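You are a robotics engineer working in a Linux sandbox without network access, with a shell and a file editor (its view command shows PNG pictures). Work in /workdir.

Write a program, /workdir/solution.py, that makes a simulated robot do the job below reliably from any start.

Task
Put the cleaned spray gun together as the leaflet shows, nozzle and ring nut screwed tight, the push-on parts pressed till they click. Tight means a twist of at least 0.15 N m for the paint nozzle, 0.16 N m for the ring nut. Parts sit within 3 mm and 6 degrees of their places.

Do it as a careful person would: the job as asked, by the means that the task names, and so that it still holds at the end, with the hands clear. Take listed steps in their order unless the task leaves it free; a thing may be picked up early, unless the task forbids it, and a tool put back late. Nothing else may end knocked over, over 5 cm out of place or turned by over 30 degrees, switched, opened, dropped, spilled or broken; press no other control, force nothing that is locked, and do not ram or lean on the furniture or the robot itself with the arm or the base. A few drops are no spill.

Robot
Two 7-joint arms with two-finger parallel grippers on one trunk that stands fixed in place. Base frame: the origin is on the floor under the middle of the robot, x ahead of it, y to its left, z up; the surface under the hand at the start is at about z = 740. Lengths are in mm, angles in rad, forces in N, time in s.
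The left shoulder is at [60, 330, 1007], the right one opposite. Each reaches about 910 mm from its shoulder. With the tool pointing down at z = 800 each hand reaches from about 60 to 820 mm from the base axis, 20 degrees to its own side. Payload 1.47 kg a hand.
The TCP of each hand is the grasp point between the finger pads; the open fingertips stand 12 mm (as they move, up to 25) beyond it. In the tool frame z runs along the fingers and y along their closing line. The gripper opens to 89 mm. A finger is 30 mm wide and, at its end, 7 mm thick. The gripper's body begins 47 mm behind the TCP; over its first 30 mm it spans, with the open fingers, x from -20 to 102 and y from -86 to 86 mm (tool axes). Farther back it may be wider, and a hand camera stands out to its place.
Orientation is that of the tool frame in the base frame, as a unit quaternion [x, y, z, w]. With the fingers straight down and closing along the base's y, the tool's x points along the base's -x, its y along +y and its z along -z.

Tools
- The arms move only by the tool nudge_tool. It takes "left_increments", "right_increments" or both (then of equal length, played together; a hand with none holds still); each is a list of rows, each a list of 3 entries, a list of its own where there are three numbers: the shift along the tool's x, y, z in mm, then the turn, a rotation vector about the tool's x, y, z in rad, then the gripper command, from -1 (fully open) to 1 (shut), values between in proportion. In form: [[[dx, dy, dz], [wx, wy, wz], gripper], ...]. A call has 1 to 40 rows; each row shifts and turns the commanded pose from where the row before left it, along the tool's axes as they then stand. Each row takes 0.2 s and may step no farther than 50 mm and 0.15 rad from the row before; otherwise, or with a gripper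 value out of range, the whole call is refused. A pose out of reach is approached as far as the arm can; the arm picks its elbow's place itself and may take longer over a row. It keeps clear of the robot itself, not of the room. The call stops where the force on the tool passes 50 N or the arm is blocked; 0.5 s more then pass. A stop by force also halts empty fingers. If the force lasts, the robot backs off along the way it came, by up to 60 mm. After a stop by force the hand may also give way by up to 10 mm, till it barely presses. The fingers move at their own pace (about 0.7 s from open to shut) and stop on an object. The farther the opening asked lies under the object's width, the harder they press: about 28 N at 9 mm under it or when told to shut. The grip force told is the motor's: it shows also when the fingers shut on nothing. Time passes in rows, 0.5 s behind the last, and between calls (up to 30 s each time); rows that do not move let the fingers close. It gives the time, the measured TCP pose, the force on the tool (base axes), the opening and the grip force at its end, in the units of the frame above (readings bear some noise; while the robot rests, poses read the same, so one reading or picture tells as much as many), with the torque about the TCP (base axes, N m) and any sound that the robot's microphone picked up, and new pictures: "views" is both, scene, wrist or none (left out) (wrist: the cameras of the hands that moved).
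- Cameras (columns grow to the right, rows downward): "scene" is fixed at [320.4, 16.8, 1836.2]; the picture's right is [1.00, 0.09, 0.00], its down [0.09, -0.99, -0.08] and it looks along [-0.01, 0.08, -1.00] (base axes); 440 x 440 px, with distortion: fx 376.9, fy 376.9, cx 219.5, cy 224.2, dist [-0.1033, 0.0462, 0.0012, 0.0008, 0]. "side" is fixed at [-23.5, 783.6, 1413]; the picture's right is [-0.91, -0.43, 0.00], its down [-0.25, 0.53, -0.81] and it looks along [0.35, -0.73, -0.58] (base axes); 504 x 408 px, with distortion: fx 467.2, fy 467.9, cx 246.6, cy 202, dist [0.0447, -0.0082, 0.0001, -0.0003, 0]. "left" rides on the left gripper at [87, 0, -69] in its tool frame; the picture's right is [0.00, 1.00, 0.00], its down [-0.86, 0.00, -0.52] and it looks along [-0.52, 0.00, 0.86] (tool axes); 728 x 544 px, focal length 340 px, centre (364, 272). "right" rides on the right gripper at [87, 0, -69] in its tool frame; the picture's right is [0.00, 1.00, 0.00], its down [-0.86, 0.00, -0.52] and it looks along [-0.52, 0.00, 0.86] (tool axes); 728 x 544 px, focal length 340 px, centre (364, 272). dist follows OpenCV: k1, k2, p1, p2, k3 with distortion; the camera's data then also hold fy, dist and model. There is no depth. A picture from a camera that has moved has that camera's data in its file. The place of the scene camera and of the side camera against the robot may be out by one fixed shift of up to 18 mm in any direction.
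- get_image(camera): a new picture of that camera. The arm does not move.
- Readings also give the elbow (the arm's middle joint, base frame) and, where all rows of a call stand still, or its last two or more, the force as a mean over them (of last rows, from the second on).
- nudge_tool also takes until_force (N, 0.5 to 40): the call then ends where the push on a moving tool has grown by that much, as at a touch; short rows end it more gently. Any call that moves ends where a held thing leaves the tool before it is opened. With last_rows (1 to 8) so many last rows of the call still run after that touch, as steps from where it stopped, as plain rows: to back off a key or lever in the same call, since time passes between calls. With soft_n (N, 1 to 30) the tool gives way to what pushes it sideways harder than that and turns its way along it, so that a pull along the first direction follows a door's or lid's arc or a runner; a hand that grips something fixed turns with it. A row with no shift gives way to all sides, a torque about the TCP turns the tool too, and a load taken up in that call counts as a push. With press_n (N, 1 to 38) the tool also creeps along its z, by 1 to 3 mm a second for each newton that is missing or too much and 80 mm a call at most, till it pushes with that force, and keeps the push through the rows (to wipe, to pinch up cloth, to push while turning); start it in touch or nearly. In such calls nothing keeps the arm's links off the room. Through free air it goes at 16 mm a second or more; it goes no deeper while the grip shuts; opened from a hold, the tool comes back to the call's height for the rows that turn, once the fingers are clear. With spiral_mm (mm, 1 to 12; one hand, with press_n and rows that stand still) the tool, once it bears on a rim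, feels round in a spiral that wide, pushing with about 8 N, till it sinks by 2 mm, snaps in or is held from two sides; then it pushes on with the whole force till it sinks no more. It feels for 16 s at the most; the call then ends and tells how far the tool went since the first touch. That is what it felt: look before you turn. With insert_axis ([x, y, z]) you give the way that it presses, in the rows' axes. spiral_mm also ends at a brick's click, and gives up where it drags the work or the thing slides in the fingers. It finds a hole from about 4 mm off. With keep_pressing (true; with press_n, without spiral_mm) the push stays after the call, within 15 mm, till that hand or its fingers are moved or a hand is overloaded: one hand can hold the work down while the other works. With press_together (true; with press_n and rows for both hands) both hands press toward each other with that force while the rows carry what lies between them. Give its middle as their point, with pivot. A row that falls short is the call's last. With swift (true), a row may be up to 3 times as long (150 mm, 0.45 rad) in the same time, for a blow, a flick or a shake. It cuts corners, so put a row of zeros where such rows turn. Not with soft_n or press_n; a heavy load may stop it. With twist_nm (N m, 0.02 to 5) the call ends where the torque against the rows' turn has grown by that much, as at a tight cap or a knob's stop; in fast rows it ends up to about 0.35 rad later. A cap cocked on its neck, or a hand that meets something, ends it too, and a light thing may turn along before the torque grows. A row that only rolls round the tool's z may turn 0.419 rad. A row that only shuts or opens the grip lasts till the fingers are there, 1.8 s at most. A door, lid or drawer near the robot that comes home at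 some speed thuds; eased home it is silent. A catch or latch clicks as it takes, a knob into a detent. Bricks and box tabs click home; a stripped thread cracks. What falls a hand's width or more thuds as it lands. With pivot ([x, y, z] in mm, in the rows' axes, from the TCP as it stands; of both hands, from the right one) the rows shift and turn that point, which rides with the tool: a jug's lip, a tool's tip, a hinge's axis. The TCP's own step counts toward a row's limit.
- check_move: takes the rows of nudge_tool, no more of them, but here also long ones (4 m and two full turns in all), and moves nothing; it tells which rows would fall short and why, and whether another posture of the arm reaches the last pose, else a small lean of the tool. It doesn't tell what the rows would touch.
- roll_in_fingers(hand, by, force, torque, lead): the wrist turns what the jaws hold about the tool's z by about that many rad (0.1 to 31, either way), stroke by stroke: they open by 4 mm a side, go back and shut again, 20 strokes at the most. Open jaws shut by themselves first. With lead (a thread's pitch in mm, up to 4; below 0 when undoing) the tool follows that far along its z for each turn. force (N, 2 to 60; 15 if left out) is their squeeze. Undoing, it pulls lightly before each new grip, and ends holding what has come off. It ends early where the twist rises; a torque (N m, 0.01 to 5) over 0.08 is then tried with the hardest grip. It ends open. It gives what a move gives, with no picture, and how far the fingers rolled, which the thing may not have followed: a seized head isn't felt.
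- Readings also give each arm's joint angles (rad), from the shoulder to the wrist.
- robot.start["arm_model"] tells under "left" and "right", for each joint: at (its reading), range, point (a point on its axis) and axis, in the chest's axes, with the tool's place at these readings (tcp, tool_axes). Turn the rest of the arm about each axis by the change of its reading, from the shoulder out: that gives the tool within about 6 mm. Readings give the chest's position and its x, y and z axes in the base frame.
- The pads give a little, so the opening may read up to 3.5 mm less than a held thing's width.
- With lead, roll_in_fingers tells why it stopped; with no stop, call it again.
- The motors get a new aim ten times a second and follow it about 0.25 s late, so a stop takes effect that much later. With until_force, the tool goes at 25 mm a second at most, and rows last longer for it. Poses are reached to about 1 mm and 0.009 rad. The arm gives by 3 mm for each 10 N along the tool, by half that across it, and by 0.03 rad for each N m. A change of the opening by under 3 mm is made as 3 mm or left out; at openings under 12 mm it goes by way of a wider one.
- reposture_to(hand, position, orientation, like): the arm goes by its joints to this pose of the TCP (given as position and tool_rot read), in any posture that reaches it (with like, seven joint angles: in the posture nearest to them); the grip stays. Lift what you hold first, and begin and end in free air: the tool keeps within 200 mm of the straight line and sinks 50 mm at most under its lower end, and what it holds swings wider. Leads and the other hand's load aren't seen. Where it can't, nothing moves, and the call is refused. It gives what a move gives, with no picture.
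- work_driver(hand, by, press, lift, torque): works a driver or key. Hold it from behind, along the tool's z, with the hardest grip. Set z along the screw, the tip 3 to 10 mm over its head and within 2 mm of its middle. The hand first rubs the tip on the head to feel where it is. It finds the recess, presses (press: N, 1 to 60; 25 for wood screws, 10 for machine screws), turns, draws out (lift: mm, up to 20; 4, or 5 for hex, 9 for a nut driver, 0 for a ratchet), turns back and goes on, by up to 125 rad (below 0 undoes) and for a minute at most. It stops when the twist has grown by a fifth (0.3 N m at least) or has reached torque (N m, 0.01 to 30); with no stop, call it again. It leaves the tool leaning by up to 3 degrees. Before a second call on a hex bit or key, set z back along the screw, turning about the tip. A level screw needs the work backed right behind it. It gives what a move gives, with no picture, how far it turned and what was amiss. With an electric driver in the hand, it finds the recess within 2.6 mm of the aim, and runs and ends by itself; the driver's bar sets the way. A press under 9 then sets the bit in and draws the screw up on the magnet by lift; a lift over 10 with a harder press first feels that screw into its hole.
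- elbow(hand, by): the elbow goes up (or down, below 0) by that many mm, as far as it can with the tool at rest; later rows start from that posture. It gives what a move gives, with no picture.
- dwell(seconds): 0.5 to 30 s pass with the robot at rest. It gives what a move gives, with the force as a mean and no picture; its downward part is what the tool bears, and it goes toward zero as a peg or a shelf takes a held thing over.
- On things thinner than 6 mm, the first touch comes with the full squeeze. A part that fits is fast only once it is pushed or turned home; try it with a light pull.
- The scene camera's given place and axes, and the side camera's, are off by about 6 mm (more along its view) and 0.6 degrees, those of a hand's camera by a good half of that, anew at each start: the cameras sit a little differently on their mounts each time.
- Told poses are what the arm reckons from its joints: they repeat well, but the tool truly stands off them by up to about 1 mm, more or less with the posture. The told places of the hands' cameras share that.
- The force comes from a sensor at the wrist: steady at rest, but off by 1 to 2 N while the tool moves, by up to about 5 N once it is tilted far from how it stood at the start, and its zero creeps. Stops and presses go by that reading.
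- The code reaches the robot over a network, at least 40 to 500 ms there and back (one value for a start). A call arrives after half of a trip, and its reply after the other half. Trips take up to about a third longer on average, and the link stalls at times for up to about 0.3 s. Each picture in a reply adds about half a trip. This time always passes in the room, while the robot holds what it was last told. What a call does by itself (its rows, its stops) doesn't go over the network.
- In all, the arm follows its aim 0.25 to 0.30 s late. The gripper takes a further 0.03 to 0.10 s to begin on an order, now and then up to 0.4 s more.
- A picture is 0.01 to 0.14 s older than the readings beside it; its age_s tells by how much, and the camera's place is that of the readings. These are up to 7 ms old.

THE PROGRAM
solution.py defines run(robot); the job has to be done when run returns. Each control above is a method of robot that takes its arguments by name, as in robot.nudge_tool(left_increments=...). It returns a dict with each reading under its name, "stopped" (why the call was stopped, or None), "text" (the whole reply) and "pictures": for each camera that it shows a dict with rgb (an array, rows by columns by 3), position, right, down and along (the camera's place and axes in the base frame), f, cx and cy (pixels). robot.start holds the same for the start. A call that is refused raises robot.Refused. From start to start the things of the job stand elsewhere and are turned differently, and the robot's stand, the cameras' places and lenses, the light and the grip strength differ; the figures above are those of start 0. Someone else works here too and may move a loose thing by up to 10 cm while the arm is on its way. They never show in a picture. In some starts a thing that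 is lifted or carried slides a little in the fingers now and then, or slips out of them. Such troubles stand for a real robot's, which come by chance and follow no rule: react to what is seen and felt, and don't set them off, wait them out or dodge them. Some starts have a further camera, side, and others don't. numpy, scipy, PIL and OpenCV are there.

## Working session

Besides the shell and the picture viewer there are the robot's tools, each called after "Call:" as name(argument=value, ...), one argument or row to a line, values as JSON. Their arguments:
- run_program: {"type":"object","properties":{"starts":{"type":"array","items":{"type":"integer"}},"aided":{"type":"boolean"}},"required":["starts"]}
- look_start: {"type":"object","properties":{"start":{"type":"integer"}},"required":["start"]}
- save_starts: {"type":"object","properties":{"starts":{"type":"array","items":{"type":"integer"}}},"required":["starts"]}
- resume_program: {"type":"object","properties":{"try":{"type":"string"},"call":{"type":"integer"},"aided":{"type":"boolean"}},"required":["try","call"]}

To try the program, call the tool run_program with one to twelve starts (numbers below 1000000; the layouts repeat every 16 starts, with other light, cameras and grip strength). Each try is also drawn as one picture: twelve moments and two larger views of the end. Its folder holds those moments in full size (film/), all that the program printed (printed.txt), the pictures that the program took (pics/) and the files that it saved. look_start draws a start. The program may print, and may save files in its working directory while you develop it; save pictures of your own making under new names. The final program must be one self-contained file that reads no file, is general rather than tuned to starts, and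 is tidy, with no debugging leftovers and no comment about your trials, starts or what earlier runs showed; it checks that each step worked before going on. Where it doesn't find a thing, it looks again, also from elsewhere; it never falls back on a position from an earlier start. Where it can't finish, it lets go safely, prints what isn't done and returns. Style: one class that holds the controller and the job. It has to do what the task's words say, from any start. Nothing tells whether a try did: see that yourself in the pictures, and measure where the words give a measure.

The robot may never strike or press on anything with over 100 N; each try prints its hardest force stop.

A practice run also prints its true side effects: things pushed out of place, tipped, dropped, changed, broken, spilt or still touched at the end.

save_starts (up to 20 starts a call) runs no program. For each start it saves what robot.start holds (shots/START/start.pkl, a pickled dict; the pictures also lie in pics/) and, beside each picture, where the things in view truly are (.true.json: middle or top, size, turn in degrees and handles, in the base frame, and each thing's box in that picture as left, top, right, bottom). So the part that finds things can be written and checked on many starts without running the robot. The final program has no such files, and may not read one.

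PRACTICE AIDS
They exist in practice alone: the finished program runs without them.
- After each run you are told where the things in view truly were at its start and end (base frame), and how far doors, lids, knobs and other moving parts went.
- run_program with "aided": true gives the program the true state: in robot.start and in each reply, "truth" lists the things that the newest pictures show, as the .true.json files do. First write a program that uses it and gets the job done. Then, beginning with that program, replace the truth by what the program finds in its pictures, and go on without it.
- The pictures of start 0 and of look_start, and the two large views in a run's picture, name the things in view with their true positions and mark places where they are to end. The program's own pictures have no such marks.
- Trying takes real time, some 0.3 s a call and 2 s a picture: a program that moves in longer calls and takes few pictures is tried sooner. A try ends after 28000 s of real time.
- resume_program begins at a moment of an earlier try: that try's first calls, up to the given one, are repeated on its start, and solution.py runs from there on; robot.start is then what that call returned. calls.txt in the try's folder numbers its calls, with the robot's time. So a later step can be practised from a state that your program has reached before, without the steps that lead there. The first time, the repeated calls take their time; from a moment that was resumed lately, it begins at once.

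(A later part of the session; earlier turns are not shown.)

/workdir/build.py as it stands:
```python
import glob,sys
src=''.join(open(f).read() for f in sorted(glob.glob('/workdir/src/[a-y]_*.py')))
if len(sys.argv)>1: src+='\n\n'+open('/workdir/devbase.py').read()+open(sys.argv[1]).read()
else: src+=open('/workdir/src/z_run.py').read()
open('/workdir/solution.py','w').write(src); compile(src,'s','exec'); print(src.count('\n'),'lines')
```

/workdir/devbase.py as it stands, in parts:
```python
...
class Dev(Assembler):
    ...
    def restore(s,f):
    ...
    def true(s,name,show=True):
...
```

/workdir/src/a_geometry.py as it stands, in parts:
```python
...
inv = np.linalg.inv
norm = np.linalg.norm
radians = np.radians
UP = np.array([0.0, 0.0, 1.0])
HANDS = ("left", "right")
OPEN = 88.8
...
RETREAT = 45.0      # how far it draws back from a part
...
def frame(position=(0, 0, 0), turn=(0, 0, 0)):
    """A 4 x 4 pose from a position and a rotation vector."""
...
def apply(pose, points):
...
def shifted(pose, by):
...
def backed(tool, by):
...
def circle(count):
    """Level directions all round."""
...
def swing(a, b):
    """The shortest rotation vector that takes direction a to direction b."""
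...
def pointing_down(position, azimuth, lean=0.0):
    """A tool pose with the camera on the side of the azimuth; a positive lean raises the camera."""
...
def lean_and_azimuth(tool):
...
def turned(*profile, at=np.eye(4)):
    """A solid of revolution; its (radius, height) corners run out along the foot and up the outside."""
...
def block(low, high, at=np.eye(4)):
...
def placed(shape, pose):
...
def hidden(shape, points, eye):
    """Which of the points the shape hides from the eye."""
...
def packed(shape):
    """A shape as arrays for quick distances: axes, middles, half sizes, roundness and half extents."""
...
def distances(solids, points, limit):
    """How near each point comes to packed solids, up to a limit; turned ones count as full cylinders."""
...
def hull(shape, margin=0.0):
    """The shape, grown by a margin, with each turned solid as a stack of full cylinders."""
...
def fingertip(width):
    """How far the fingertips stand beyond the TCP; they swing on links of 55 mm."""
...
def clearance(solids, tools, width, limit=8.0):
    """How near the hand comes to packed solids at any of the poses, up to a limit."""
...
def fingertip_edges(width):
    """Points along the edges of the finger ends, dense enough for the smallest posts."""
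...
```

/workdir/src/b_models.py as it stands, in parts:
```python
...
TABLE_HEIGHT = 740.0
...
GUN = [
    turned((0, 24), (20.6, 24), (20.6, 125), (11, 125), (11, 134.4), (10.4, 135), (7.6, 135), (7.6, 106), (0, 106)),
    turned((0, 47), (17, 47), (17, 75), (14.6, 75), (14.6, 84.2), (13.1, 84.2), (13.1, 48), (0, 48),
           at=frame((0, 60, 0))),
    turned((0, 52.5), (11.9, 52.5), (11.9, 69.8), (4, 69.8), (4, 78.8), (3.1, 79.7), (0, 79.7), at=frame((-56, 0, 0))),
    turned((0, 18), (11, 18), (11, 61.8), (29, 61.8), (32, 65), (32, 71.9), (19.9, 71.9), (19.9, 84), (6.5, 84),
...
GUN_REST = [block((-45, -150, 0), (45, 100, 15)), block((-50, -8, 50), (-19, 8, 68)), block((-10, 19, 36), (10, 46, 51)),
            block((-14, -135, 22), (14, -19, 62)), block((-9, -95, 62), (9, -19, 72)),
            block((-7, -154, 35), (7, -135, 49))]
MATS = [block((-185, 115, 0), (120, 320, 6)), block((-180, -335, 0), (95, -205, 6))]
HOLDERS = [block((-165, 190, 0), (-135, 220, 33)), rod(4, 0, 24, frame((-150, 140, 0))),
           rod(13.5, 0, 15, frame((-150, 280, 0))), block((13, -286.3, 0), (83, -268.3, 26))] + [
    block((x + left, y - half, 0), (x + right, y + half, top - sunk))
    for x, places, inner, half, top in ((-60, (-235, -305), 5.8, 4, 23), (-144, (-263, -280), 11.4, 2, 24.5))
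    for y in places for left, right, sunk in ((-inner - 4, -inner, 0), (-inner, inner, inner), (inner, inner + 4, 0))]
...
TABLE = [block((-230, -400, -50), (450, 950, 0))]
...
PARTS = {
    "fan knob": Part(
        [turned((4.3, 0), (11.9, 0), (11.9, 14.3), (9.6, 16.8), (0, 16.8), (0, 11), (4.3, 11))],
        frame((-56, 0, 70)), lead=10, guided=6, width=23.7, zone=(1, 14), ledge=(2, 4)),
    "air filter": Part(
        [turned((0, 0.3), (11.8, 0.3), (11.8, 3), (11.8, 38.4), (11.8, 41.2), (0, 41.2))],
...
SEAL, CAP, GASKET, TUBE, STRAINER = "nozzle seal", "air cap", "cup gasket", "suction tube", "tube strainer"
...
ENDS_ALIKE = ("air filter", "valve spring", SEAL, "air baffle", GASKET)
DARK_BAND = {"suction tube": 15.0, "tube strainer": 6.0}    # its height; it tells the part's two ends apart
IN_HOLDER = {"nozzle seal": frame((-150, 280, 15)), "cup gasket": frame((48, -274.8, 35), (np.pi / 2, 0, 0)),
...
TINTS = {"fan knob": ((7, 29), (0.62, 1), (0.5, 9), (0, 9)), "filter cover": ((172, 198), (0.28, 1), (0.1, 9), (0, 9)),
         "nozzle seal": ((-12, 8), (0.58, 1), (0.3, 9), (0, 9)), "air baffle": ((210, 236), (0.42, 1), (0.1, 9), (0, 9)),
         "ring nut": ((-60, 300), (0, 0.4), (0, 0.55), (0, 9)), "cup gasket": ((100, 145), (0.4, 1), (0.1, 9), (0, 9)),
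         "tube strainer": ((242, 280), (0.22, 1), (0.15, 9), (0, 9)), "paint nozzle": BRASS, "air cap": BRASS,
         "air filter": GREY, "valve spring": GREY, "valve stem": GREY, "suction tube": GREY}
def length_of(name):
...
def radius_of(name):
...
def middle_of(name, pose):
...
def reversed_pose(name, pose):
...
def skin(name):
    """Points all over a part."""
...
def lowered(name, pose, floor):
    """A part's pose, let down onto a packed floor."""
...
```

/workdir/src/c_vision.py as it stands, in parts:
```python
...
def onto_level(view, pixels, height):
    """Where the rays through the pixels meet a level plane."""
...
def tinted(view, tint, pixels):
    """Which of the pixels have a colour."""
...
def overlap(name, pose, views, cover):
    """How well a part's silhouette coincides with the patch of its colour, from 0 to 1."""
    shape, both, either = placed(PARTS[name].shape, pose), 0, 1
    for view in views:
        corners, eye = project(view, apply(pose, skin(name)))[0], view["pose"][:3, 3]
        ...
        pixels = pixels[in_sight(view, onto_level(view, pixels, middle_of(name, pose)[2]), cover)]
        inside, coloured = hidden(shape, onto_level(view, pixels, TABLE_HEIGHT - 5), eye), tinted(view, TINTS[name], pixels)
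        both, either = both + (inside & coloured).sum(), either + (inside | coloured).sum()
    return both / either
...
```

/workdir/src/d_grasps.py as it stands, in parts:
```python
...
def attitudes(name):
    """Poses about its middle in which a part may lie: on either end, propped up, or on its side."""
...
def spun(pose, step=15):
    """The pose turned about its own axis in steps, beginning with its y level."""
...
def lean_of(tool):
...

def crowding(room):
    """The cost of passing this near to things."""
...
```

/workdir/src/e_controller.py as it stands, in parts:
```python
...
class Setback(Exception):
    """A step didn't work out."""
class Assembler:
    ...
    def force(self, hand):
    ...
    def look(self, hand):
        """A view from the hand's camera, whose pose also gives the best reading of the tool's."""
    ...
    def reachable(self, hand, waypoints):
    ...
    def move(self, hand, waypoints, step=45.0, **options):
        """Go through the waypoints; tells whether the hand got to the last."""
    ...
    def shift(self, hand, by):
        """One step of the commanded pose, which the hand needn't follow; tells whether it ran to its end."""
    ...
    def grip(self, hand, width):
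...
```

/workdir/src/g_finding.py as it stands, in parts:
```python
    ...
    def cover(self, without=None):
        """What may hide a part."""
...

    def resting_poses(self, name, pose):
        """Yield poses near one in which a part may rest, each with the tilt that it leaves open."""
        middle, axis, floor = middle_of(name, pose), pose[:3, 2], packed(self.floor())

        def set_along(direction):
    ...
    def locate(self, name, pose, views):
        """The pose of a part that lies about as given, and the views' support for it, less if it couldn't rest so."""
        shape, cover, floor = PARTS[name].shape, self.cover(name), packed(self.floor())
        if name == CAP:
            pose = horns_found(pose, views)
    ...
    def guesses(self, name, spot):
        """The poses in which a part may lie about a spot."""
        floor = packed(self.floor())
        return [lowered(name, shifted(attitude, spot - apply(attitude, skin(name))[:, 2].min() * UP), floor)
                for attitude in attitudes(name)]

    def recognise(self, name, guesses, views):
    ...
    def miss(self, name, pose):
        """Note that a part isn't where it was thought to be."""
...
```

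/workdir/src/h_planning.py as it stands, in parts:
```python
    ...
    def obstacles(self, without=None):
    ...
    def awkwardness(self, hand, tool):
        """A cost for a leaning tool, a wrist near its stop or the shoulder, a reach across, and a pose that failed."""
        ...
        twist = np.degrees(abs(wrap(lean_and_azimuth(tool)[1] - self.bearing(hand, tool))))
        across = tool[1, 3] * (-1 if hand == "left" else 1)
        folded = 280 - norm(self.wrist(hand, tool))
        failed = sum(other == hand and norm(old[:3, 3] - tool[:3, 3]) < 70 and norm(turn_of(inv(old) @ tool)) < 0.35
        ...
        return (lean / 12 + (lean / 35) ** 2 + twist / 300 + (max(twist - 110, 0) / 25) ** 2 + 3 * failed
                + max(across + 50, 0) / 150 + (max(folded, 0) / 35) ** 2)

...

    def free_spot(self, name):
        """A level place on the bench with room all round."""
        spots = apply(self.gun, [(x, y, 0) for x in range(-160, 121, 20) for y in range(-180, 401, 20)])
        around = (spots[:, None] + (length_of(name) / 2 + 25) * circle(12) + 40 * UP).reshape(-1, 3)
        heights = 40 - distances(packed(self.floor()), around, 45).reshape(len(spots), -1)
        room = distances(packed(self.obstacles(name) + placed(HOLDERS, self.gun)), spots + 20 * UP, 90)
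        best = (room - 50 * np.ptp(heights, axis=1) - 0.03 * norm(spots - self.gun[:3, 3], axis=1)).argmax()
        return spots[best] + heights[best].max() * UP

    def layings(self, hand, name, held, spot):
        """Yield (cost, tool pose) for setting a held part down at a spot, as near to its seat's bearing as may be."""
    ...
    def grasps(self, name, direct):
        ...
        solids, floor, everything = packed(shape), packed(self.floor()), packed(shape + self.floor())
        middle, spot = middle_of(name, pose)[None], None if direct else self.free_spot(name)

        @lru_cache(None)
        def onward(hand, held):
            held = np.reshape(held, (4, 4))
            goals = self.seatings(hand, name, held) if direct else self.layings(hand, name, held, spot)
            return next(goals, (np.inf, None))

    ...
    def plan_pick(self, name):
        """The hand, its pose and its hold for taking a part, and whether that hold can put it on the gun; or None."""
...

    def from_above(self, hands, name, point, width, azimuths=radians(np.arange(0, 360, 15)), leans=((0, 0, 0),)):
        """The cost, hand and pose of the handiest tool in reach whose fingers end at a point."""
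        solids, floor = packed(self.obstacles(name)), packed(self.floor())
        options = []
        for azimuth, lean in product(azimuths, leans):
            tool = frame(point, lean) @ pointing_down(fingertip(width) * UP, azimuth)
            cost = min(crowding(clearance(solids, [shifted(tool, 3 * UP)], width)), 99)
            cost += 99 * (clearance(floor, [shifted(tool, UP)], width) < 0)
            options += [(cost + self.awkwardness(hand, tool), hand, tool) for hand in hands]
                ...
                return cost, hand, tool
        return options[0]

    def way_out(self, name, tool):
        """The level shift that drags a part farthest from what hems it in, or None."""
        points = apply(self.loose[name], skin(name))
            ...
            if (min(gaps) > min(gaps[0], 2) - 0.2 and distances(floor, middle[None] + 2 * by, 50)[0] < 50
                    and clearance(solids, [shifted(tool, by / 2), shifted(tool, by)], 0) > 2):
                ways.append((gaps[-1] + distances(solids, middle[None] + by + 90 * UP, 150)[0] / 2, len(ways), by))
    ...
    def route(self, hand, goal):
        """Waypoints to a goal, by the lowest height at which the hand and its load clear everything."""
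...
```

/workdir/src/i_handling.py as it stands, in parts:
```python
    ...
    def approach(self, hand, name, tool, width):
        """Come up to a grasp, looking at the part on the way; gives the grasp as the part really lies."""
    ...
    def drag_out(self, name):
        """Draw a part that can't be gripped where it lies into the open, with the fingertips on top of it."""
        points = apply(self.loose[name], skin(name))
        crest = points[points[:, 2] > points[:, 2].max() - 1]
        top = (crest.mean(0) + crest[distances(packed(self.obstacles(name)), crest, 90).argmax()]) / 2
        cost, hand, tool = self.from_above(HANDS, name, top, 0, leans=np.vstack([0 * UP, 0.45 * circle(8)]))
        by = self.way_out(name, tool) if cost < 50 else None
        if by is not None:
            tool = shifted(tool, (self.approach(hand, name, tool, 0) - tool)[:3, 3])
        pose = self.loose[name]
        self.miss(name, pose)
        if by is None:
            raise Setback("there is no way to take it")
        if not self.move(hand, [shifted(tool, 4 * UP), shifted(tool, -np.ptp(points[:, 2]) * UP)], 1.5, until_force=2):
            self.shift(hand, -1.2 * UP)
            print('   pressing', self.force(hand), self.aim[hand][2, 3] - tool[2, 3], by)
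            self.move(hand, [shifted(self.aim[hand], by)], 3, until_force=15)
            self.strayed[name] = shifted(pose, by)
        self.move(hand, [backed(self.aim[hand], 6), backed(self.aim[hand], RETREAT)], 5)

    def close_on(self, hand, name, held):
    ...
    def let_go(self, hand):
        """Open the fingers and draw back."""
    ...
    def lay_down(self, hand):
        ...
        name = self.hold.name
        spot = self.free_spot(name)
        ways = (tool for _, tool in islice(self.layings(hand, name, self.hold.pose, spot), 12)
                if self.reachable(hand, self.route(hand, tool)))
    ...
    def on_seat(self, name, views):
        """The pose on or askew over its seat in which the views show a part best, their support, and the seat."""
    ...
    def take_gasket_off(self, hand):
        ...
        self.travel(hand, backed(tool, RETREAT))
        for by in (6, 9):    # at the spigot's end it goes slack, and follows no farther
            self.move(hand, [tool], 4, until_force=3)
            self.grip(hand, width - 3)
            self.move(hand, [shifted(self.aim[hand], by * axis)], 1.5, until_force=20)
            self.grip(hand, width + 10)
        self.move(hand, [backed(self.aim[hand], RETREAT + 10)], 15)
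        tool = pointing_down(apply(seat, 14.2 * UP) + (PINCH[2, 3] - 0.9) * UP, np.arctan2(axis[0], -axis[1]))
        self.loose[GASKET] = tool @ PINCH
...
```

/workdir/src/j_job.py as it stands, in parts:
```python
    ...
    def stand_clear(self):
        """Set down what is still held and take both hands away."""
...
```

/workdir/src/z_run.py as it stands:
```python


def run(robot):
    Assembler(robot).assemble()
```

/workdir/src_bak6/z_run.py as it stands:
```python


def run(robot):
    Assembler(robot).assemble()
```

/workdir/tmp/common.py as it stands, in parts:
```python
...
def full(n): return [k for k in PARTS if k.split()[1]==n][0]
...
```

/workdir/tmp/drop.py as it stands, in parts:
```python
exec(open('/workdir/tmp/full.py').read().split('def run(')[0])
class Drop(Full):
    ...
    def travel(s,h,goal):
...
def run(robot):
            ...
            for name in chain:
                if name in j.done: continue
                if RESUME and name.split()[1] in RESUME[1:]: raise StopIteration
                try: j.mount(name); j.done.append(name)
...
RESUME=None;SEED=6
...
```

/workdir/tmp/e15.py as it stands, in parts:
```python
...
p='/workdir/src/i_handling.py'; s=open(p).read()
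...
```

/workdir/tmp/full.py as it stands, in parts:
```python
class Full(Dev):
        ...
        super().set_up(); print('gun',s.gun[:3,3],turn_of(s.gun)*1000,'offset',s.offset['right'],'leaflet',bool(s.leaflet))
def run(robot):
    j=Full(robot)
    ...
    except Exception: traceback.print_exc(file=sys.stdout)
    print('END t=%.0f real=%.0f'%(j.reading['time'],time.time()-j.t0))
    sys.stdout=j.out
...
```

View /workdir/tmp/o.png

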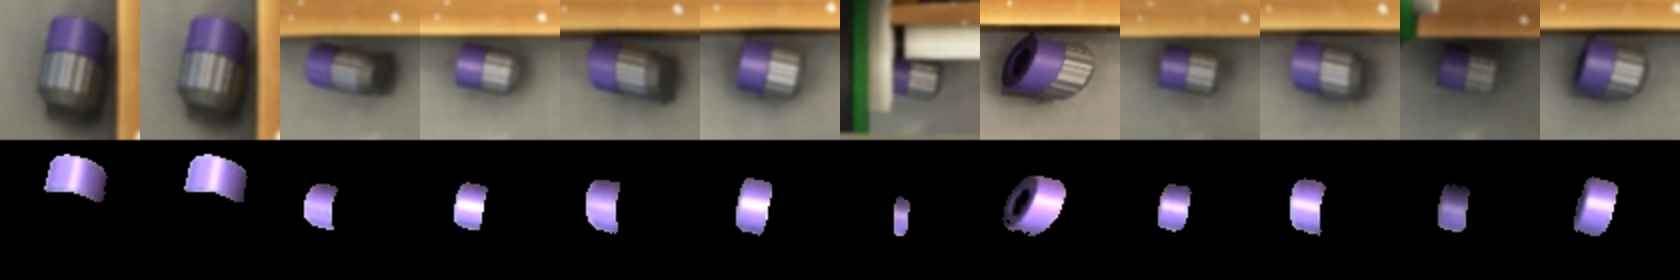

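```bash
cd /workdir; cp -r src src_bak7; cd tmp; cat ed.py; cat > e23.py <<'E'
from ed import sub
sub('''DARK_BAND = {''','''COLLAR = [turned((6.5, 0), (9.5, 0), (10.5, 1), (10.5, 12.5), (5.5, 12.5), (5.5, 1))]    # the strainer's coloured end
MESH = [turned((0, 12.5), (10.5, 12.5), (10.5, 24.1), (6.5, 28.1), (0, 28.1))]
DARK_BAND = {''')
sub('''    shape, both, either = placed(PARTS[name].shape, pose), 0, 1
''','''    shape, both, either = placed(COLLAR if name == STRAINER else PARTS[name].shape, pose), 0, 1
''')
sub('''        inside, coloured = hidden(shape, onto_level(view, pixels, TABLE_HEIGHT - 5), eye), tinted(view, TINTS[name], pixels)
''','''        behind = onto_level(view, pixels, TABLE_HEIGHT - 5)
        inside, coloured = hidden(shape, behind, eye), tinted(view, TINTS[name], pixels)
        if name == STRAINER and (eye - middle_of(name, pose)) @ pose[:3, 2] > 0:
            inside &= ~hidden(placed(MESH, pose), behind, eye)
''')
sub('''    def resting_poses(self, name, pose):
        """Yield poses near one in which a part may rest, each with the tilt that it leaves open."""
        middle, axis, floor = middle_of(name, pose), pose[:3, 2], packed(self.floor())
''','''    def ground(self):
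        """What parts rest on, packed; the gun's base is drawn in a little, as they also lie against its sides."""
        return packed(placed(TABLE + MATS + HOLDERS + [block((-43, -148, 0), (43, 98, 15))], self.gun))

    def resting_poses(self, name, pose):
        """Yield poses near one in which a part may rest, each with the tilt that it leaves open."""
        middle, axis, floor = middle_of(name, pose), pose[:3, 2], self.ground()
''')
sub('''PARTS[name].shape, self.cover(name), packed(self.floor())
        if name == CAP:''','''PARTS[name].shape, self.cover(name), self.ground()
        if name == CAP:''')
sub('''        """The poses in which a part may lie about a spot."""
        floor = packed(self.floor())
        return [lowered(name, shifted(attitude, spot - apply(attitude, skin(name))[:, 2].min() * UP), floor)
                for attitude in attitudes(name)]
''','''        """The poses in which a part may lie about a spot; by the gun's base, both on it and beside it."""
        floors = [self.ground()]
        if distances(packed(placed(GUN_REST[:1], self.gun)), spot[None], 25)[0] < 25:
            floors.append(packed(placed(TABLE + MATS, self.gun)))
        return [lowered(name, shifted(attitude, spot - apply(attitude, skin(name))[:, 2].min() * UP), floor)
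                for floor in floors for attitude in attitudes(name)]
''')
# free spot per hand
sub('''    def free_spot(self, name):
        """A level place on the bench with room all round."""
        spots = apply(self.gun, [(x, y, 0) for x in range(-160, 121, 20) for y in range(-180, 401, 20)])
''','''    def free_spot(self, hand, name):
        """A level place on the bench with room all round, not too far across for a hand."""
        spots = apply(self.gun, [(x, y, 0) for x in range(-160, 121, 20) for y in range(-320, 401, 20)])
''')
sub('''        best = (room - 50 * np.ptp(heights, axis=1) - 0.03 * norm(spots - self.gun[:3, 3], axis=1)).argmax()
''','''        way = 0.03 * norm(spots - self.gun[:3, 3], axis=1) + 0.3 * np.maximum(across(hand, spots) - 120, 0)
        best = (room - 50 * np.ptp(heights, axis=1) - way).argmax()
''')
sub('''        across = tool[1, 3] * (-1 if hand == "left" else 1)
''','')
sub('''max(across + 50, 0) / 150''','''max(across(hand, tool[:3, 3]) + 50, 0) / 150''')
sub('''def crowding(room):''','''def across(hand, points):
    """How far points lie on the other hand's side."""
    return points[..., 1] * (-1 if hand == "left" else 1)


def crowding(room):''')
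sub('''        middle, spot = middle_of(name, pose)[None], None if direct else self.free_spot(name)
''','''        middle = middle_of(name, pose)[None]
        spots = {} if direct else {hand: self.free_spot(hand, name) for hand in HANDS}
''')
sub('''self.layings(hand, name, held, spot)
            return next''','''self.layings(hand, name, held, spots[hand])
            return next''')
sub('''        spot = self.free_spot(name)
        ways''','''        spot = self.free_spot(hand, name)
        ways''')
# by the ends
sub('''    def from_above(self, hands, name, point, width, azimuths=radians(np.arange(0, 360, 15)), leans=((0, 0, 0),)):
        """The cost, hand and pose of the handiest tool in reach whose fingers end at a point."""
        solids, floor = packed(self.obstacles(name)), packed(self.floor())
        options = []
        for azimuth, lean in product(azimuths, leans):
            tool = frame(point, lean) @ pointing_down(fingertip(width) * UP, azimuth)
            cost = min(crowding(clearance(solids, [shifted(tool, 3 * UP)], width)), 99)
''','''    def handiest(self, hands, name, tools, width):
        """The cost, hand and pose of the best of some (cost, tool pose) pairs that is in reach."""
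        solids, floor = packed(self.obstacles(name)), packed(self.floor())
        options = []
        for cost, tool in tools:
            cost += min(crowding(clearance(solids, [shifted(tool, 3 * UP)], width)), 99)
''')
sub('''        return options[0]

    def way_out(self, name, tool):
''','''        return min(options, key=lambda option: option[0], default=(np.inf, None, None))

    def from_above(self, hands, name, point, width, azimuths=radians(np.arange(0, 360, 15)), leans=((0, 0, 0),)):
        """The cost, hand and pose of the handiest tool whose fingers end at a point."""
        tools = [(0, frame(point, lean) @ pointing_down(fingertip(width) * UP, azimuth))
                 for azimuth, lean in product(azimuths, leans)]
        return self.handiest(hands, name, tools, width)

    def by_the_ends(self, name, width):
        """The cost, hand and pose of the handiest tool whose fingers can close on both ends of a lying part."""
        pose, floor = self.loose[name], packed(self.floor())
        along = np.arctan2(pose[1, 2], pose[0, 2])
        tips = np.vstack([fingertip_edges(length_of(name)), fingertip_edges(width)])
        places = np.array(list(product(range(-22, 23), [0], range(-8, 5))))
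        outside = norm(np.maximum(np.stack([abs(places[:, 0]) - 11, 4 - places[:, 2]]), 0), axis=0)
        order = [i for i in np.argsort(outside) if outside[i] < radius_of(name) + 1]
        tools = []
        for side, lean in product((-1, 1), radians(np.arange(-60, 61, 10))):
            turn = frame(middle_of(name, pose), along * UP) @ frame(turn=(lean, 0, 0))
            tool = backed(turn @ pointing_down((0, 0, 0), side * np.pi / 2), fingertip(length_of(name)))
            clear = (i for i in order if distances(floor, apply(tool, tips + places[i]), 2).min() > 1.2)
            tools += [(2 * outside[i], tool @ frame(places[i])) for i in islice(clear, 1)]
        return self.handiest(HANDS, name, tools, width)

    def way_out(self, name, tool, width):
''')
sub('''shifted(tool, by)], 0) > 2):''','''shifted(tool, by)], width) > 2):''')
sub('''        """Draw a part that can't be gripped where it lies into the open, with the fingertips on top of it."""
        points = apply(self.loose[name], skin(name))
        crest = points[points[:, 2] > points[:, 2].max() - 1]
        top = (crest.mean(0) + crest[distances(packed(self.obstacles(name)), crest, 90).argmax()]) / 2
        cost, hand, tool = self.from_above(HANDS, name, top, 0, leans=np.vstack([0 * UP, 0.45 * circle(8)]))
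        by = self.way_out(name, tool) if cost < 50 else None
        if by is not None:
            tool = shifted(tool, (self.approach(hand, name, tool, 0) - tool)[:3, 3])
        pose = self.loose[name]
        self.miss(name, pose)
        if by is None:
            raise Setback("there is no way to take it")
        if not self.move(hand, [shifted(tool, 4 * UP), shifted(tool, -np.ptp(points[:, 2]) * UP)], 1.5, until_force=2):
            self.shift(hand, -1.2 * UP)
            print('   pressing', self.force(hand), self.aim[hand][2, 3] - tool[2, 3], by)
            self.move(hand, [shifted(self.aim[hand], by)], 3, until_force=15)
            self.strayed[name] = shifted(pose, by)
        self.move(hand, [backed(self.aim[hand], 6), backed(self.aim[hand], RETREAT)], 5)
''','''        """Draw a part that can't be taken as it lies into the open: by its ends, or with the fingertips on top."""
        points, width = apply(self.loose[name], skin(name)), length_of(name) + 12
        lying = abs(self.loose[name][2, 2]) < 0.3 and width < OPEN
        cost, hand, tool = self.by_the_ends(name, width) if lying else (np.inf, None, None)
        if cost > 50:
            crest, width = points[points[:, 2] > points[:, 2].max() - 1], 0
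            top = (crest.mean(0) + crest[distances(packed(self.obstacles(name)), crest, 90).argmax()]) / 2
            cost, hand, tool = self.from_above(HANDS, name, top, 0, leans=np.vstack([0 * UP, 0.45 * circle(8)]))
        by = self.way_out(name, tool, width) if cost < 50 else None
        print('   drag', cost, width, by)
        if by is not None:
            tool = shifted(tool, (self.approach(hand, name, tool, width) - tool)[:3, 3])
        pose = self.loose[name]
        self.miss(name, pose)
        if by is None:
            raise Setback("there is no way to take it")
        if width:
            self.move(hand, [tool], 2, until_force=3)
            self.grip(hand, 0)
        elif not self.move(hand, [shifted(tool, up * UP) for up in (4, -np.ptp(points[:, 2]))], 1.5, until_force=2):
            self.shift(hand, -2 * UP)
        print('   pressing', self.force(hand), self.width(hand), self.aim[hand][2, 3] - tool[2, 3], by)
        self.move(hand, [shifted(self.aim[hand], by)], 3, until_force=15)
        self.strayed[name] = shifted(pose, by)
        self.grip(hand, width)
        self.move(hand, [backed(self.aim[hand], 6), backed(self.aim[hand], RETREAT)], 5)
''')
# gasket
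sub('''        for by in (6, 9):    # at the spigot's end it goes slack, and follows no farther
            self.move(hand, [tool], 4, until_force=3)
            self.grip(hand, width - 3)
            self.move(hand, [shifted(self.aim[hand], by * axis)], 1.5, until_force=20)
            self.grip(hand, width + 10)
        self.move(hand, [backed(self.aim[hand], RETREAT + 10)], 15)
''','''        for _ in range(4):
            short = 9.3 - (inv(seat) @ self.on_seat(GASKET, [self.look(hand)])[0])[2, 3]
            print('   gasket short', short)
            if short < 1.2:
                break
            self.move(hand, [tool], 4, until_force=3)
            self.grip(hand, width - 3)
            self.move(hand, [shifted(self.aim[hand], short * axis)], 1.5, until_force=20)
            self.grip(hand, width + 10)
            self.move(hand, [backed(self.aim[hand], RETREAT), backed(tool, RETREAT)], 15)
        self.move(hand, [backed(self.aim[hand], 10)])
''')
E
python3 e23.py; cd ..; grep -n 'across' src/d_grasps.py | head; python3 tmp/t80.py
```

```text
import glob
def sub(old,new,count=1):
    hits=[f for f in glob.glob('/workdir/src/*.py') if old in open(f).read()]
    assert len(hits)==1,(hits,old)
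    s=open(hits[0]).read(); assert s.count(old)==count,(s.count(old),old)
    open(hits[0],'w').write(s.replace(old,new))
36:    across, depth = [grid.reshape(-1, 1) for grid in np.meshgrid(np.arange(-18.0, 19), np.arange(-12, 16.1, 0.5))]
37:    inside = np.clip(np.minimum(15 - abs(across + along * sin), depth + along * cos - 0.5), 0, 3) / 3
39:    offside = abs(((across + along * sin) * inside).sum(1)) / np.maximum(inside.sum(1), 1e-9)
42:    heights, sideways = middle + (x - across) * sin + (z - depth) * cos, (x - across) * cos - (z - depth) * sin
46:    poses[:, 0, 3] += across[order, 0]
79:def across(hand, points):
78 tube strainer 509 true [-61.33 -97.46  10.23] 169.0 | 0.0 None 1.1s
78 tube strainer 513 true [-61.33 -97.46  10.23] 169.0 | 0.67 (array([-2.19,  0.47,  0.39]), array([-0.21, -0.98,  0.01])) 3.2s
78 tube strainer 519 true [-61.33 -97.46  10.23] 169.0 | 0.63 (array([-2.47,  0.68,  0.43]), array([-0.17, -0.98,  0.01])) 3.1s
80 tube strainer 644 true [-57.46 -68.75  10.61] -179.0 | 0.79 (array([-0.21,  1.23,  0.08]), array([ 0.01, -1.  , -0.03])) 1.7s
80 tube strainer 650 true [-56.46 -68.75   9.61] -179.0 | 0.79 (array([1.28, 0.53, 0.94]), array([ 0.01, -1.  ,  0.  ])) 1.5s
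76 valve stem 186 true [-63.59  12.3    6.71] 28.0 | 0.58 (array([ 0.59, -1.21,  0.57]), array([-0.3 ,  0.94,  0.15])) 12.0s
76 valve stem 192 true [-54.59  15.3    5.71] 167.0 | 0.53 (array([-1.03,  5.1 ,  1.96]), array([ 0.32, -0.93, -0.18])) 9.6s
75 valve stem 279 true [-62.46  25.22   6.23] -170.0 | 0.65 (array([-0.13,  0.96,  0.39]), array([-0.33,  0.94,  0.12])) 13.1s
80 air filter 63 true [-75.46  43.25  11.61] 14.0 | 0.98 (array([0.09, 1.49, 1.05]), array([-0.26,  0.97,  0.02])) 5.6s
```

```bash
cd /workdir; sed -i 's/def across(hand, points)/def overreach(hand, points)/; s/across(hand, /overreach(hand, /' src/*.py; grep -n overreach src/*.py | cut -c1-140; cat > tmp/t82.py <<'E'
exec(open('/workdir/tmp/t80.py').read().split("if __name__")[0])
def stand(j,name,m,axis):
    return frame(j.gun[:3,3]+m,swing(UP,np.array(axis,float)))@frame(-length_of(name)/2*UP)
for run,n,ck,f,name,m,ax in (('067',78,'strainer',513,STRAINER,(-61.3,-97.5,10.5),(-0.2,-0.98,0)),('067',80,'strainer',644,STRAINER,(-56,-68.7,10.5),(0,-1,0)),('067',76,'stem',186,'valve stem',(-54.6,15.3,6.5),(-0.22,0.97,0.12)),('067',76,'stem',186,'valve stem',(-51.6,15.3,6.5),(0,1,0.12)),('067',75,'stem',279,'valve stem',(-62.5,25.2,6.5),(-0.2,0.97,0.12)),('067',80,'filter',63,'air filter',(-75.4,43.3,11.8),(-.25,.97,0)),('067',75,'spring',200,'valve spring',(-52,-1,6.1),(0.08,1,0)),('067',75,'spring',200,'valve spring',(-52,50,6.1),(0.08,1,0)),('067',75,'spring',200,'valve spring',(-52,-90,6.1),(0.08,1,0)),('067',75,'spring',200,'valve spring',(52,-30,6.1),(0.08,1,0)),('067',75,'spring',200,'valve spring',(30,-90,21.1),(0.08,1,0)),('067',75,'spring',200,'valve spring',(-28,-90,21.1),(0.08,1,0))):
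    j,vs=at(run,n,ck,[f]); j.loose[name]=stand(j,name,m,ax); t=time.time()
    w=length_of(name)+12; c,h,tool=j.by_the_ends(name,w); print(name,m,'%.1f'%c,h,end=' ')
    if tool is not None: print('lean %.0f az %.0f'%(lean_of(tool),np.degrees(lean_and_azimuth(tool)[1])),apply(inv(tool),middle_of(name,j.loose[name]))-fingertip(length_of(name))*UP,j.way_out(name,tool,w),'%.1fs'%(time.time()-t),end=' ')
    j.laid_down=False; p=j.plan_pick(name); print('| plan',p and (p[0],p[3],round(lean_of(p[1]))))
E
python3 tmp/t82.py
```

```text
src/d_grasps.py:79:def overreach(hand, points):
src/h_planning.py:22:                + max(overreach(hand, tool[:3, 3]) + 50, 0) / 150 + (max(folded, 0) / 35) ** 2)
src/h_planning.py:44:        way = 0.03 * norm(spots - self.gun[:3, 3], axis=1) + 0.3 * np.maximum(overreach(hand, spots) - 120, 0)
tube strainer (-61.3, -97.5, 10.5) 1.7 right lean 10 az 168 [-8.  0. -4.] [-31.82 -31.82   0.  ] 0.1s | plan None
tube strainer (-56, -68.7, 10.5) 6.7 right lean 50 az -0 [-8.  0. -4.] [-45.   0.   0.] 0.1s | plan None
valve stem (-54.6, 15.3, 6.5) 109.4 left lean 0 az 13 [16. -0. -4.] None 0.5s | plan None
valve stem (-51.6, 15.3, 6.5) 17.9 left lean 60 az -0 [-10.  -0.   0.] [-45.   0.   0.] 0.4s | plan None
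valve stem (-62.5, 25.2, 6.5) 99.1 left lean 0 az 12 [11.  0. -4.] None 0.3s | plan None
air filter (-75.4, 43.3, 11.8) 99.2 left lean 0 az 14 [-4. -0. -4.] None 0.1s | plan None
valve spring (-52, -1, 6.1) 101.1 left lean 0 az -5 [12.  0. -4.] None 0.4s | plan None
valve spring (-52, 50, 6.1) 101.1 left lean 0 az -5 [12.  0. -4.] None 0.4s | plan None
valve spring (-52, -90, 6.1) 101.3 left lean 0 az -5 [12.  0. -4.] [-31.82 -31.82   0.  ] 0.4s | plan None
valve spring (52, -30, 6.1) 11.4 left lean 10 az -5 [-12.   0.  -0.] None 0.4s | plan None
valve spring (30, -90, 21.1) 99.3 left lean 0 az -5 [-4. -0. -4.] None 0.1s | plan None
valve spring (-28, -90, 21.1) 99.3 left lean 0 az -5 [-4. -0. -4.] None 0.1s | plan None
```

```bash
cd /workdir; cat > tmp/t83.py <<'E'
exec(open('/workdir/tmp/t80.py').read().split("if __name__")[0])
def stand(j,name,m,axis):
    return frame(j.gun[:3,3]+m,swing(UP,np.array(axis,float)))@frame(-length_of(name)/2*UP)
for run,n,ck,f,name,m,ax in (('067',76,'stem',186,'valve stem',(-54.6,15.3,6.5),(-0.22,0.97,0.12)),('067',80,'filter',63,'air filter',(-75.4,43.3,11.8),(-.25,.97,0)),('067',75,'spring',200,'valve spring',(-52,-90,6.1),(0.08,1,0))):
    j,vs=at(run,n,ck,[f]); j.loose[name]=stand(j,name,m,ax); w=length_of(name)+12
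    print(name,{k.split()[1]:(p[:2,3]-j.gun[:2,3]).round().tolist() for k,p in j.loose.items() if norm(p[:2,3]-j.loose[name][:2,3])<130})
    j.handiest=lambda h,n,tools,w:tools
    for c,tool in j.by_the_ends(name,w):
        t=[shifted(tool,3*UP)]
        bl=[k.split()[1] for k,p in {**j.loose,**j.fitted}.items() if k!=name and clearance(packed(placed(hull(PARTS[k].shape),p)),t,w)<1]
        print('  c %.0f lean %.0f zx %.1f az %.0f gun %.0f floor %.1f'%(c,lean_of(tool),tool[0,2],np.degrees(lean_and_azimuth(tool)[1]),clearance(packed(placed(hull(GUN[:4])+GUN_REST[1:],j.gun)),t,w),clearance(packed(j.floor()),[shifted(tool,UP)],w)),bl) if tool[0,2]>-0.1 else 0
E
python3 tmp/t83.py
```

```text
valve stem {'baffle': [-164.0, 33.0], 'stem': [-49.0, -9.0]}
  c 11 lean 10 zx 0.2 az 13 gun -2 floor 1.3 ['knob']
  c 10 lean 0 zx 0.0 az 13 gun -2 floor 1.9 ['knob', 'cover']
  c 11 lean 10 zx 0.2 az -167 gun -2 floor 1.3 ['knob']
  c 10 lean 0 zx -0.0 az -167 gun -2 floor 1.9 ['knob']
air filter {'cover': [-74.0, 128.0], 'cap': [-113.0, 55.0], 'nozzle': [-192.0, 3.0], 'filter': [-70.0, 23.0]}
  c 0 lean 60 zx 0.8 az 14 gun 8 floor 5.6 ['cap', 'nozzle']
  c 0 lean 50 zx 0.7 az 14 gun 6 floor 5.9 ['cap']
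  c 0 lean 40 zx 0.6 az 14 gun 4 floor 3.9 ['cap']
  c 0 lean 30 zx 0.5 az 14 gun -3 floor 5.3 ['cap', 'knob']
  c 0 lean 20 zx 0.3 az 14 gun -4 floor 4.3 ['cap', 'knob']
  c 0 lean 10 zx 0.2 az 14 gun -6 floor 3.3 ['knob']
  c 0 lean 0 zx 0.0 az 14 gun -6 floor 3.4 ['knob']
  c 0 lean 60 zx 0.8 az -166 gun 7 floor -25.0 ['cap', 'nozzle']
  c 0 lean 50 zx 0.7 az -166 gun 3 floor -4.2 ['cap', 'nozzle']
  c 0 lean 40 zx 0.6 az -166 gun -1 floor 8.0 ['cap', 'nozzle']
  c 0 lean 30 zx 0.5 az -166 gun -0 floor 3.8 ['cap']
  c 0 lean 20 zx 0.3 az -166 gun -3 floor 4.1 ['cap', 'knob']
  c 0 lean 10 zx 0.2 az -166 gun -3 floor 7.2 ['cap', 'knob']
  c 0 lean 0 zx -0.0 az -166 gun -6 floor 8.0 ['cap', 'knob']
valve spring {'tube': [-60.0, -220.0], 'cap': [-84.0, -42.0], 'spring': [-53.0, -108.0]}
  c 12 lean 60 zx 0.9 az -5 gun 8 floor 3.5 ['cap']
  c 14 lean 50 zx 0.8 az -5 gun 8 floor 3.4 ['cap']
  c 8 lean 10 zx 0.2 az -5 gun -6 floor 1.8 ['cap']
  c 2 lean 0 zx -0.0 az -5 gun -5 floor 1.5 ['cap']
  c 12 lean 60 zx 0.9 az 175 gun 8 floor -26.1 ['cap']
  c 14 lean 50 zx 0.8 az 175 gun 8 floor -5.8 ['cap']
  c 8 lean 10 zx 0.2 az 175 gun 0 floor 1.8 ['cap']
  c 2 lean 0 zx 0.0 az 175 gun -6 floor 1.5 ['cap']
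```

```bash
cd /workdir; grep -e 'CHECKPOINT strainer' runs/067_start78/log.txt runs/067_start80/log.txt; grep 'CHECKPOINT gasket' runs/067_start7[67]/log.txt; grep 'CHECKPOINT knob' runs/067_start7[89]/log.txt; ./cfg "['/workdir/runs/067_start80/my/ck_strainer.ck']" 6
```

```text
runs/067_start78/log.txt:CHECKPOINT strainer 1613 2459.4
runs/067_start80/log.txt:CHECKPOINT strainer 1560 2609.9
runs/067_start76/log.txt:CHECKPOINT gasket 891 1720.0
runs/067_start77/log.txt:CHECKPOINT gasket 1016 1812.0
runs/067_start78/log.txt:CHECKPOINT knob 68 142.3
runs/067_start79/log.txt:CHECKPOINT knob 68 174.7
2186 lines
```

Call:
resume_program(
  try="067_start80",
  call=1560,
  aided=true,
)

```text
start 80: the program ran to its end; ended at 2611 s after 1 calls; force stops 0; side effects: none; picture: runs/068_start80/film.png
truly, at the start (base frame, mm): valve spring middle [444.0, 301.0, 764.0], turned 54.0 degrees; valve stem middle [375.0, 466.0, 766.0], turned -78.0 degrees; nozzle seal middle [275.0, 340.0, 757.0], turned -90.0 degrees; air baffle middle [651.0, 242.0, 746.0], turned 82.0 degrees; air cap middle [312.0, 114.0, 761.0], turned 6.0 degrees; air filter middle [223.0, 259.0, 761.0], turned 179.0 degrees; paint nozzle middle [212.0, 66.0, 754.0], turned -100.0 degrees; ring nut middle [474.0, 201.0, 760.0], turned -40.0 degrees; filter cover middle [351.0, 188.0, 756.0], turned 57.0 degrees; fan knob middle [498.0, 116.0, 748.0], turned 22.0 degrees; cup gasket middle [473.0, -217.0, 775.0], turned -180.0 degrees; suction tube middle [364.0, -210.0, 763.0], turned 0.0 degrees; tube strainer middle [281.0, -214.0, 764.0], turned 180.0 degrees; flow cup middle [460.0, 560.0, 781.0], turned -90.0 degrees; paint sieve middle [360.0, 560.0, 762.0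], turned -90.0 degrees; bubble level middle [280.0, 560.0, 759.0], turned -90.0 degrees
truly, at the end (base frame, mm): valve spring middle [355.0, 161.0, 746.0], turned -114.0 degrees; valve stem middle [375.0, 466.0, 766.0], turned -78.0 degrees; nozzle seal middle [275.0, 340.0, 757.0], turned -90.0 degrees; air baffle middle [651.0, 242.0, 746.0], turned 82.0 degrees; air cap middle [311.0, 114.0, 761.0], turned 6.0 degrees; air filter middle [356.0, 121.0, 752.0], turned 20.0 degrees; paint nozzle middle [212.0, 66.0, 754.0], turned -100.0 degrees; ring nut middle [474.0, 201.0, 760.0], turned -40.0 degrees; filter cover middle [350.0, 190.0, 756.0], turned 57.0 degrees; fan knob middle [369.0, 60.0, 819.0], turned 15.0 degrees; cup gasket middle [470.0, -38.0, 758.0], turned -119.0 degrees; suction tube middle [425.0, -62.0, 840.0], turned 0.0 degrees; tube strainer middle [281.0, -214.0, 764.0], turned 180.0 degrees; leaflet middle [711.0, -34.0, 873.0], turned -83.0 degrees; flow cup middle [460.0, 560.0, 781.0], turned -90.0 degrees; paint sieve middle [360.0, 560.0, 762.0], turned -90.0 degrees
FAILED: ['CRASH'] t=2611
```

```bash
cd /workdir; tail -12 runs/068_start80/log.txt | cut -c1-200
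```

```text
  File "solution.py", line 2158, in mount
    super().mount(name)
    ~~~~~~~~~~~~~^^^^^^
  File "<string>", line 7, in mount
  File "solution.py", line 2074, in mount
    self.pick(name)
    ~~~~~~~~~^^^^^^
  File "solution.py", line 1552, in pick
    part, pose = PARTS[name], self.loose[name]
                              ~~~~~~~~~~^^^^^^
KeyError: 'air filter'
END t=2611 real=0
```

```bash
cd /workdir; python3 - <<'E'
s=open('tmp/drop.py').read()
s=s.replace("                if name in j.done: continue\n","                if name in j.done or RESUME and list(PARTS).index(name)<[n.split()[1] for n in PARTS].index(RESUME[0].split('ck_')[1][:-3]): continue\n")
open('tmp/drop.py','w').write(s)
E
./cfg "['/workdir/runs/067_start80/my/ck_strainer.ck']" 6
```

```text
2186 lines
```

Call:
resume_program(
  try="067_start80",
  call=1560,
  aided=true,
)

```text
start 80: the program ran to its end; ended at 2687 s after 66 calls; force stops 0; side effects: none; picture: runs/069_start80/film.png
truly, at the start (base frame, mm): valve spring middle [444.0, 301.0, 764.0], turned 54.0 degrees; valve stem middle [375.0, 466.0, 766.0], turned -78.0 degrees; nozzle seal middle [275.0, 340.0, 757.0], turned -90.0 degrees; air baffle middle [651.0, 242.0, 746.0], turned 82.0 degrees; air cap middle [312.0, 114.0, 761.0], turned 6.0 degrees; air filter middle [223.0, 259.0, 761.0], turned 179.0 degrees; paint nozzle middle [212.0, 66.0, 754.0], turned -100.0 degrees; ring nut middle [474.0, 201.0, 760.0], turned -40.0 degrees; filter cover middle [351.0, 188.0, 756.0], turned 57.0 degrees; fan knob middle [498.0, 116.0, 748.0], turned 22.0 degrees; cup gasket middle [473.0, -217.0, 775.0], turned -180.0 degrees; suction tube middle [364.0, -210.0, 763.0], turned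 0.0 degrees; tube strainer middle [281.0, -214.0, 764.0], turned 180.0 degrees; flow cup middle [460.0, 560.0, 781.0], turned -90.0 degrees; paint sieve middle [360.0, 560.0, 762.0], turned -90.0 degrees; bubble level middle [280.0, 560.0, 759.0], turned -90.0 degrees
truly, at the end (base frame, mm): valve spring middle [355.0, 161.0, 746.0], turned -114.0 degrees; valve stem middle [375.0, 466.0, 766.0], turned -78.0 degrees; nozzle seal middle [275.0, 340.0, 757.0], turned -90.0 degrees; air baffle middle [651.0, 242.0, 746.0], turned 82.0 degrees; air cap middle [311.0, 114.0, 761.0], turned 6.0 degrees; air filter middle [356.0, 121.0, 752.0], turned 20.0 degrees; paint nozzle middle [212.0, 66.0, 754.0], turned -100.0 degrees; ring nut middle [474.0, 201.0, 760.0], turned -40.0 degrees; filter cover middle [350.0, 190.0, 756.0], turned 57.0 degrees; fan knob middle [369.0, 60.0, 819.0], turned 15.0 degrees; cup gasket middle [470.0, -38.0, 758.0], turned -119.0 degrees; suction tube middle [425.0, -62.0, 840.0], turned 0.0 degrees; tube strainer middle [425.0, -114.0, 840.0], turned 180.0 degrees; leaflet middle [711.0, -34.0, 873.0], turned -83.0 degrees; flow cup middle [460.0, 560.0, 781.0], turned -90.0 degrees; paint sieve middle [360.0, 560.0, 762.0], turned -90.0 degrees
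FAILED: [] t=2687
```

```bash
cd /workdir; ./f 069 80 | head -30; ./cfg "['/workdir/runs/067_start76/my/ck_gasket.ck','tube']" 6
```

```text
===== tube strainer t=2610 real=0
unreachable left [([426.0, -113.0, 970.0], np.float64(-90.0)), ([426.0, -113.0, 866.0], np.float64(-90.0)), ([426.0, -143.0, 918.0], np.float64(-90.0)
  plan tube strainer right direct True lean 30 az 90 held [-1.17  0.   29.23] [-0.87 -0.   -0.5 ] 2.4s
  CMP located tube strainer err [0.27 1.   0.42] tilt est 90.0 true 90.0
  CMP gripped w=20.8 s0=0.42 tube strainer err [ 0.13  0.5  -0.87] tilt est 89.9 true 90.0
  DROPPED at [ -28.55 -221.55  134.64]
TRUTH tube strainer [  21.54 -246.75   16.61] foot/top [ 2. 31.] tilt 90 yaw -169.0
SETBACK tube strainer (drop)
  SEARCH ['tube strainer']
   candidate tube strainer 0.00 [ -28.61 -222.39  108.29] [ 0. -1.  0.]
   candidate tube strainer 0.00 [-143.92 -274.09   24.  ] [ 0. -1.  0.]
   candidate tube strainer 0.93 [  22.46 -246.13   16.6 ] [ 0.2  -0.98  0.01]
  plan tube strainer right direct True lean 0 az -78 held [-12.5    0.    21.48] [ 1. -0. -0.] 0.5s
  CMP located tube strainer err [0.45 1.24 0.09] tilt est 91.0 true 90.0
  CMP gripped w=20.8 s0=0.51 tube strainer err [0.41 1.37 1.09] tilt est 90.9 true 90.0
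   inserted to 1.7 of 6 [-0.9 -2.4 -0.2]
   pushed 1.6 [ -2.1 -14.5   2. ] True
  TRUE seat miss [-0.51 -0.7  -0.39] tilt 90 yaw 180.0
  seat tube strainer score 0.60 height 0.1 tilt 1.4 [0.08 0.39] yaw 0.0
  TRUE seat miss [-0.51 -0.7  -0.39] tilt 90 yaw 180.0
  seat tube strainer score 0.60 height 0.2 tilt 1.4 [0.05 0.38] yaw -0.0
END t=2687 real=41
2186 lines
```

Call:
resume_program(
  try="067_start76",
  call=891,
  aided=true,
)

```text
start 76: the program ran to its end; ended at 1842 s after 81 calls; force stops 0; side effects: none; picture: runs/070_start76/film.png
truly, at the start (base frame, mm): valve spring middle [412.0, -32.0, 758.0], turned 69.0 degrees; valve stem middle [435.0, 62.0, 766.0], turned -165.0 degrees; nozzle seal middle [375.0, 290.0, 757.0], turned -90.0 degrees; air baffle middle [361.0, 43.0, 746.0], turned -71.0 degrees; air cap middle [325.0, 202.0, 764.0], turned -145.0 degrees; air filter middle [598.0, 267.0, 767.0], turned 152.0 degrees; paint nozzle middle [504.0, 226.0, 760.0], turned 10.0 degrees; ring nut middle [439.0, 391.0, 754.0], turned -2.0 degrees; filter cover middle [593.0, 51.0, 750.0], turned -95.0 degrees; fan knob middle [540.0, 335.0, 753.0], turned 152.0 degrees; cup gasket middle [573.0, -267.0, 775.0], turned -180.0 degrees; suction tube middle [464.0, -260.0, 763.0], turned 0.0 degrees; tube strainer middle [381.0, -264.0, 764.0], turned 180.0 degrees
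truly, at the end (base frame, mm): valve spring middle [525.0, 10.0, 863.0], turned 34.0 degrees; valve stem middle [472.0, 24.0, 746.0], turned 167.0 degrees; nozzle seal middle [375.0, 290.0, 757.0], turned -90.0 degrees; air baffle middle [361.0, 43.0, 746.0], turned -71.0 degrees; air cap middle [325.0, 202.0, 764.0], turned -145.0 degrees; air filter middle [525.0, 70.0, 811.0], turned 110.0 degrees; paint nozzle middle [504.0, 226.0, 760.0], turned 10.0 degrees; ring nut middle [439.0, 391.0, 754.0], turned -2.0 degrees; filter cover middle [525.0, 70.0, 827.0], turned -23.0 degrees; fan knob middle [469.0, 10.0, 819.0], turned -127.0 degrees; cup gasket middle [525.0, -64.0, 840.0], turned 0.0 degrees; suction tube middle [464.0, -260.0, 763.0], turned 0.0 degrees; tube strainer middle [381.0, -264.0, 764.0], turned 180.0 degrees; leaflet middle [789.0, 33.0, 873.0], turned -84.0 degrees
FAILED: [] t=1842
```

```bash
cd /workdir; cat > tmp/edge.py <<'E'
exec(open('/workdir/tmp/full.py').read().split('def run(')[0])
class Edge(Full):
    """dev only: lets lying parts go beside the base, and offers the gasket reversed"""
    pending=False
    def mount(s,name):
        s.pending=name.split()[1] in DROPS
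        s.rng=np.random.default_rng(abs(int(s.gun[0,3]*1000))+len(s.done)+SEED)
        super().mount(name)
    def put_on(s,h):
        name=s.hold.name
        if s.pending and name==GASKET and s.tries:
            s.pending=False; s.hold=s.hold._replace(pose=reversed_pose(name,s.hold.pose),seen=reversed_pose(name,s.hold.seen)); print('  FLIPPED')
        elif s.pending:
            s.pending=False; solids=packed(s.obstacles(name)+s.floor()); r=radius_of(name)
            for up in range(4,200,8):
                x=s.rng.choice([-1,-1,1])*(47+r+s.rng.uniform(0,12)); y=s.rng.uniform(-140,90)
                tools=[]
                for yaw in (0,np.pi):
                    pose=frame(apply(s.gun,(x,y,r+up)),(0,0,yaw+s.rng.uniform(-.3,.3)))@frame(turn=(np.pi/2,0,0))@frame(-length_of(name)/2*UP)
                    if distances(solids,apply(pose,skin(name)),5).min()<2: continue
                    tools+=[p@inv(s.hold.pose) for p in spun(pose)]
                tools=[t for t in tools if lean_of(t)<75 and clearance(solids,[t,backed(t,45)],PARTS[name].width+10)>3]
                tools=[t for t in sorted(tools,key=lambda t:s.awkwardness(h,t))[:3] if s.reachable(h,s.route(h,t))]
                if tools: break
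            s.travel(h,tools[0]); s.let_go(h); s.look(h); print('  DROPPED at',x,y,up); s.true(name)
            raise Setback('(drop)')
        super().put_on(h)
CHAINS=[['fan knob'],['air filter','filter cover'],list(PARTS)[3:10],[GASKET],[TUBE,STRAINER]]
def run(robot):
    j=Edge(robot);bad=[]
    try:
        if RESUME: j.restore(RESUME[0]); j.reading=dict(robot.start); j.done=list(j.fitted)
        else: j.set_up()
        for chain in CHAINS:
            for name in chain:
                if name in j.done or RESUME and list(PARTS).index(name)<[n.split()[1] for n in PARTS].index(RESUME[0].split('ck_')[1][:-3]): continue
                if RESUME and name.split()[1] in RESUME[1:]: raise StopIteration
                try: j.mount(name); j.done.append(name)
                except Setback as e:
                    print('FAILED',e); j.true(name); bad.append(str(e)); j.stand_clear(); j.strayed.pop(name,None) if name not in j.loose else 0; break
    except StopIteration: pass
    except Exception: traceback.print_exc(file=sys.stdout); bad.append('CRASH')
    print('END t=%.0f real=%.0f'%(j.reading['time'],time.time()-j.t0))
    sys.stdout=j.out; print('FAILED:',bad,'t=%.0f'%j.reading['time'])
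RESUME=None;SEED=1
DROPS=['filter','spring','stem','nozzle','gasket','strainer']
E
python3 build.py tmp/edge.py
```

```text
2196 lines
```

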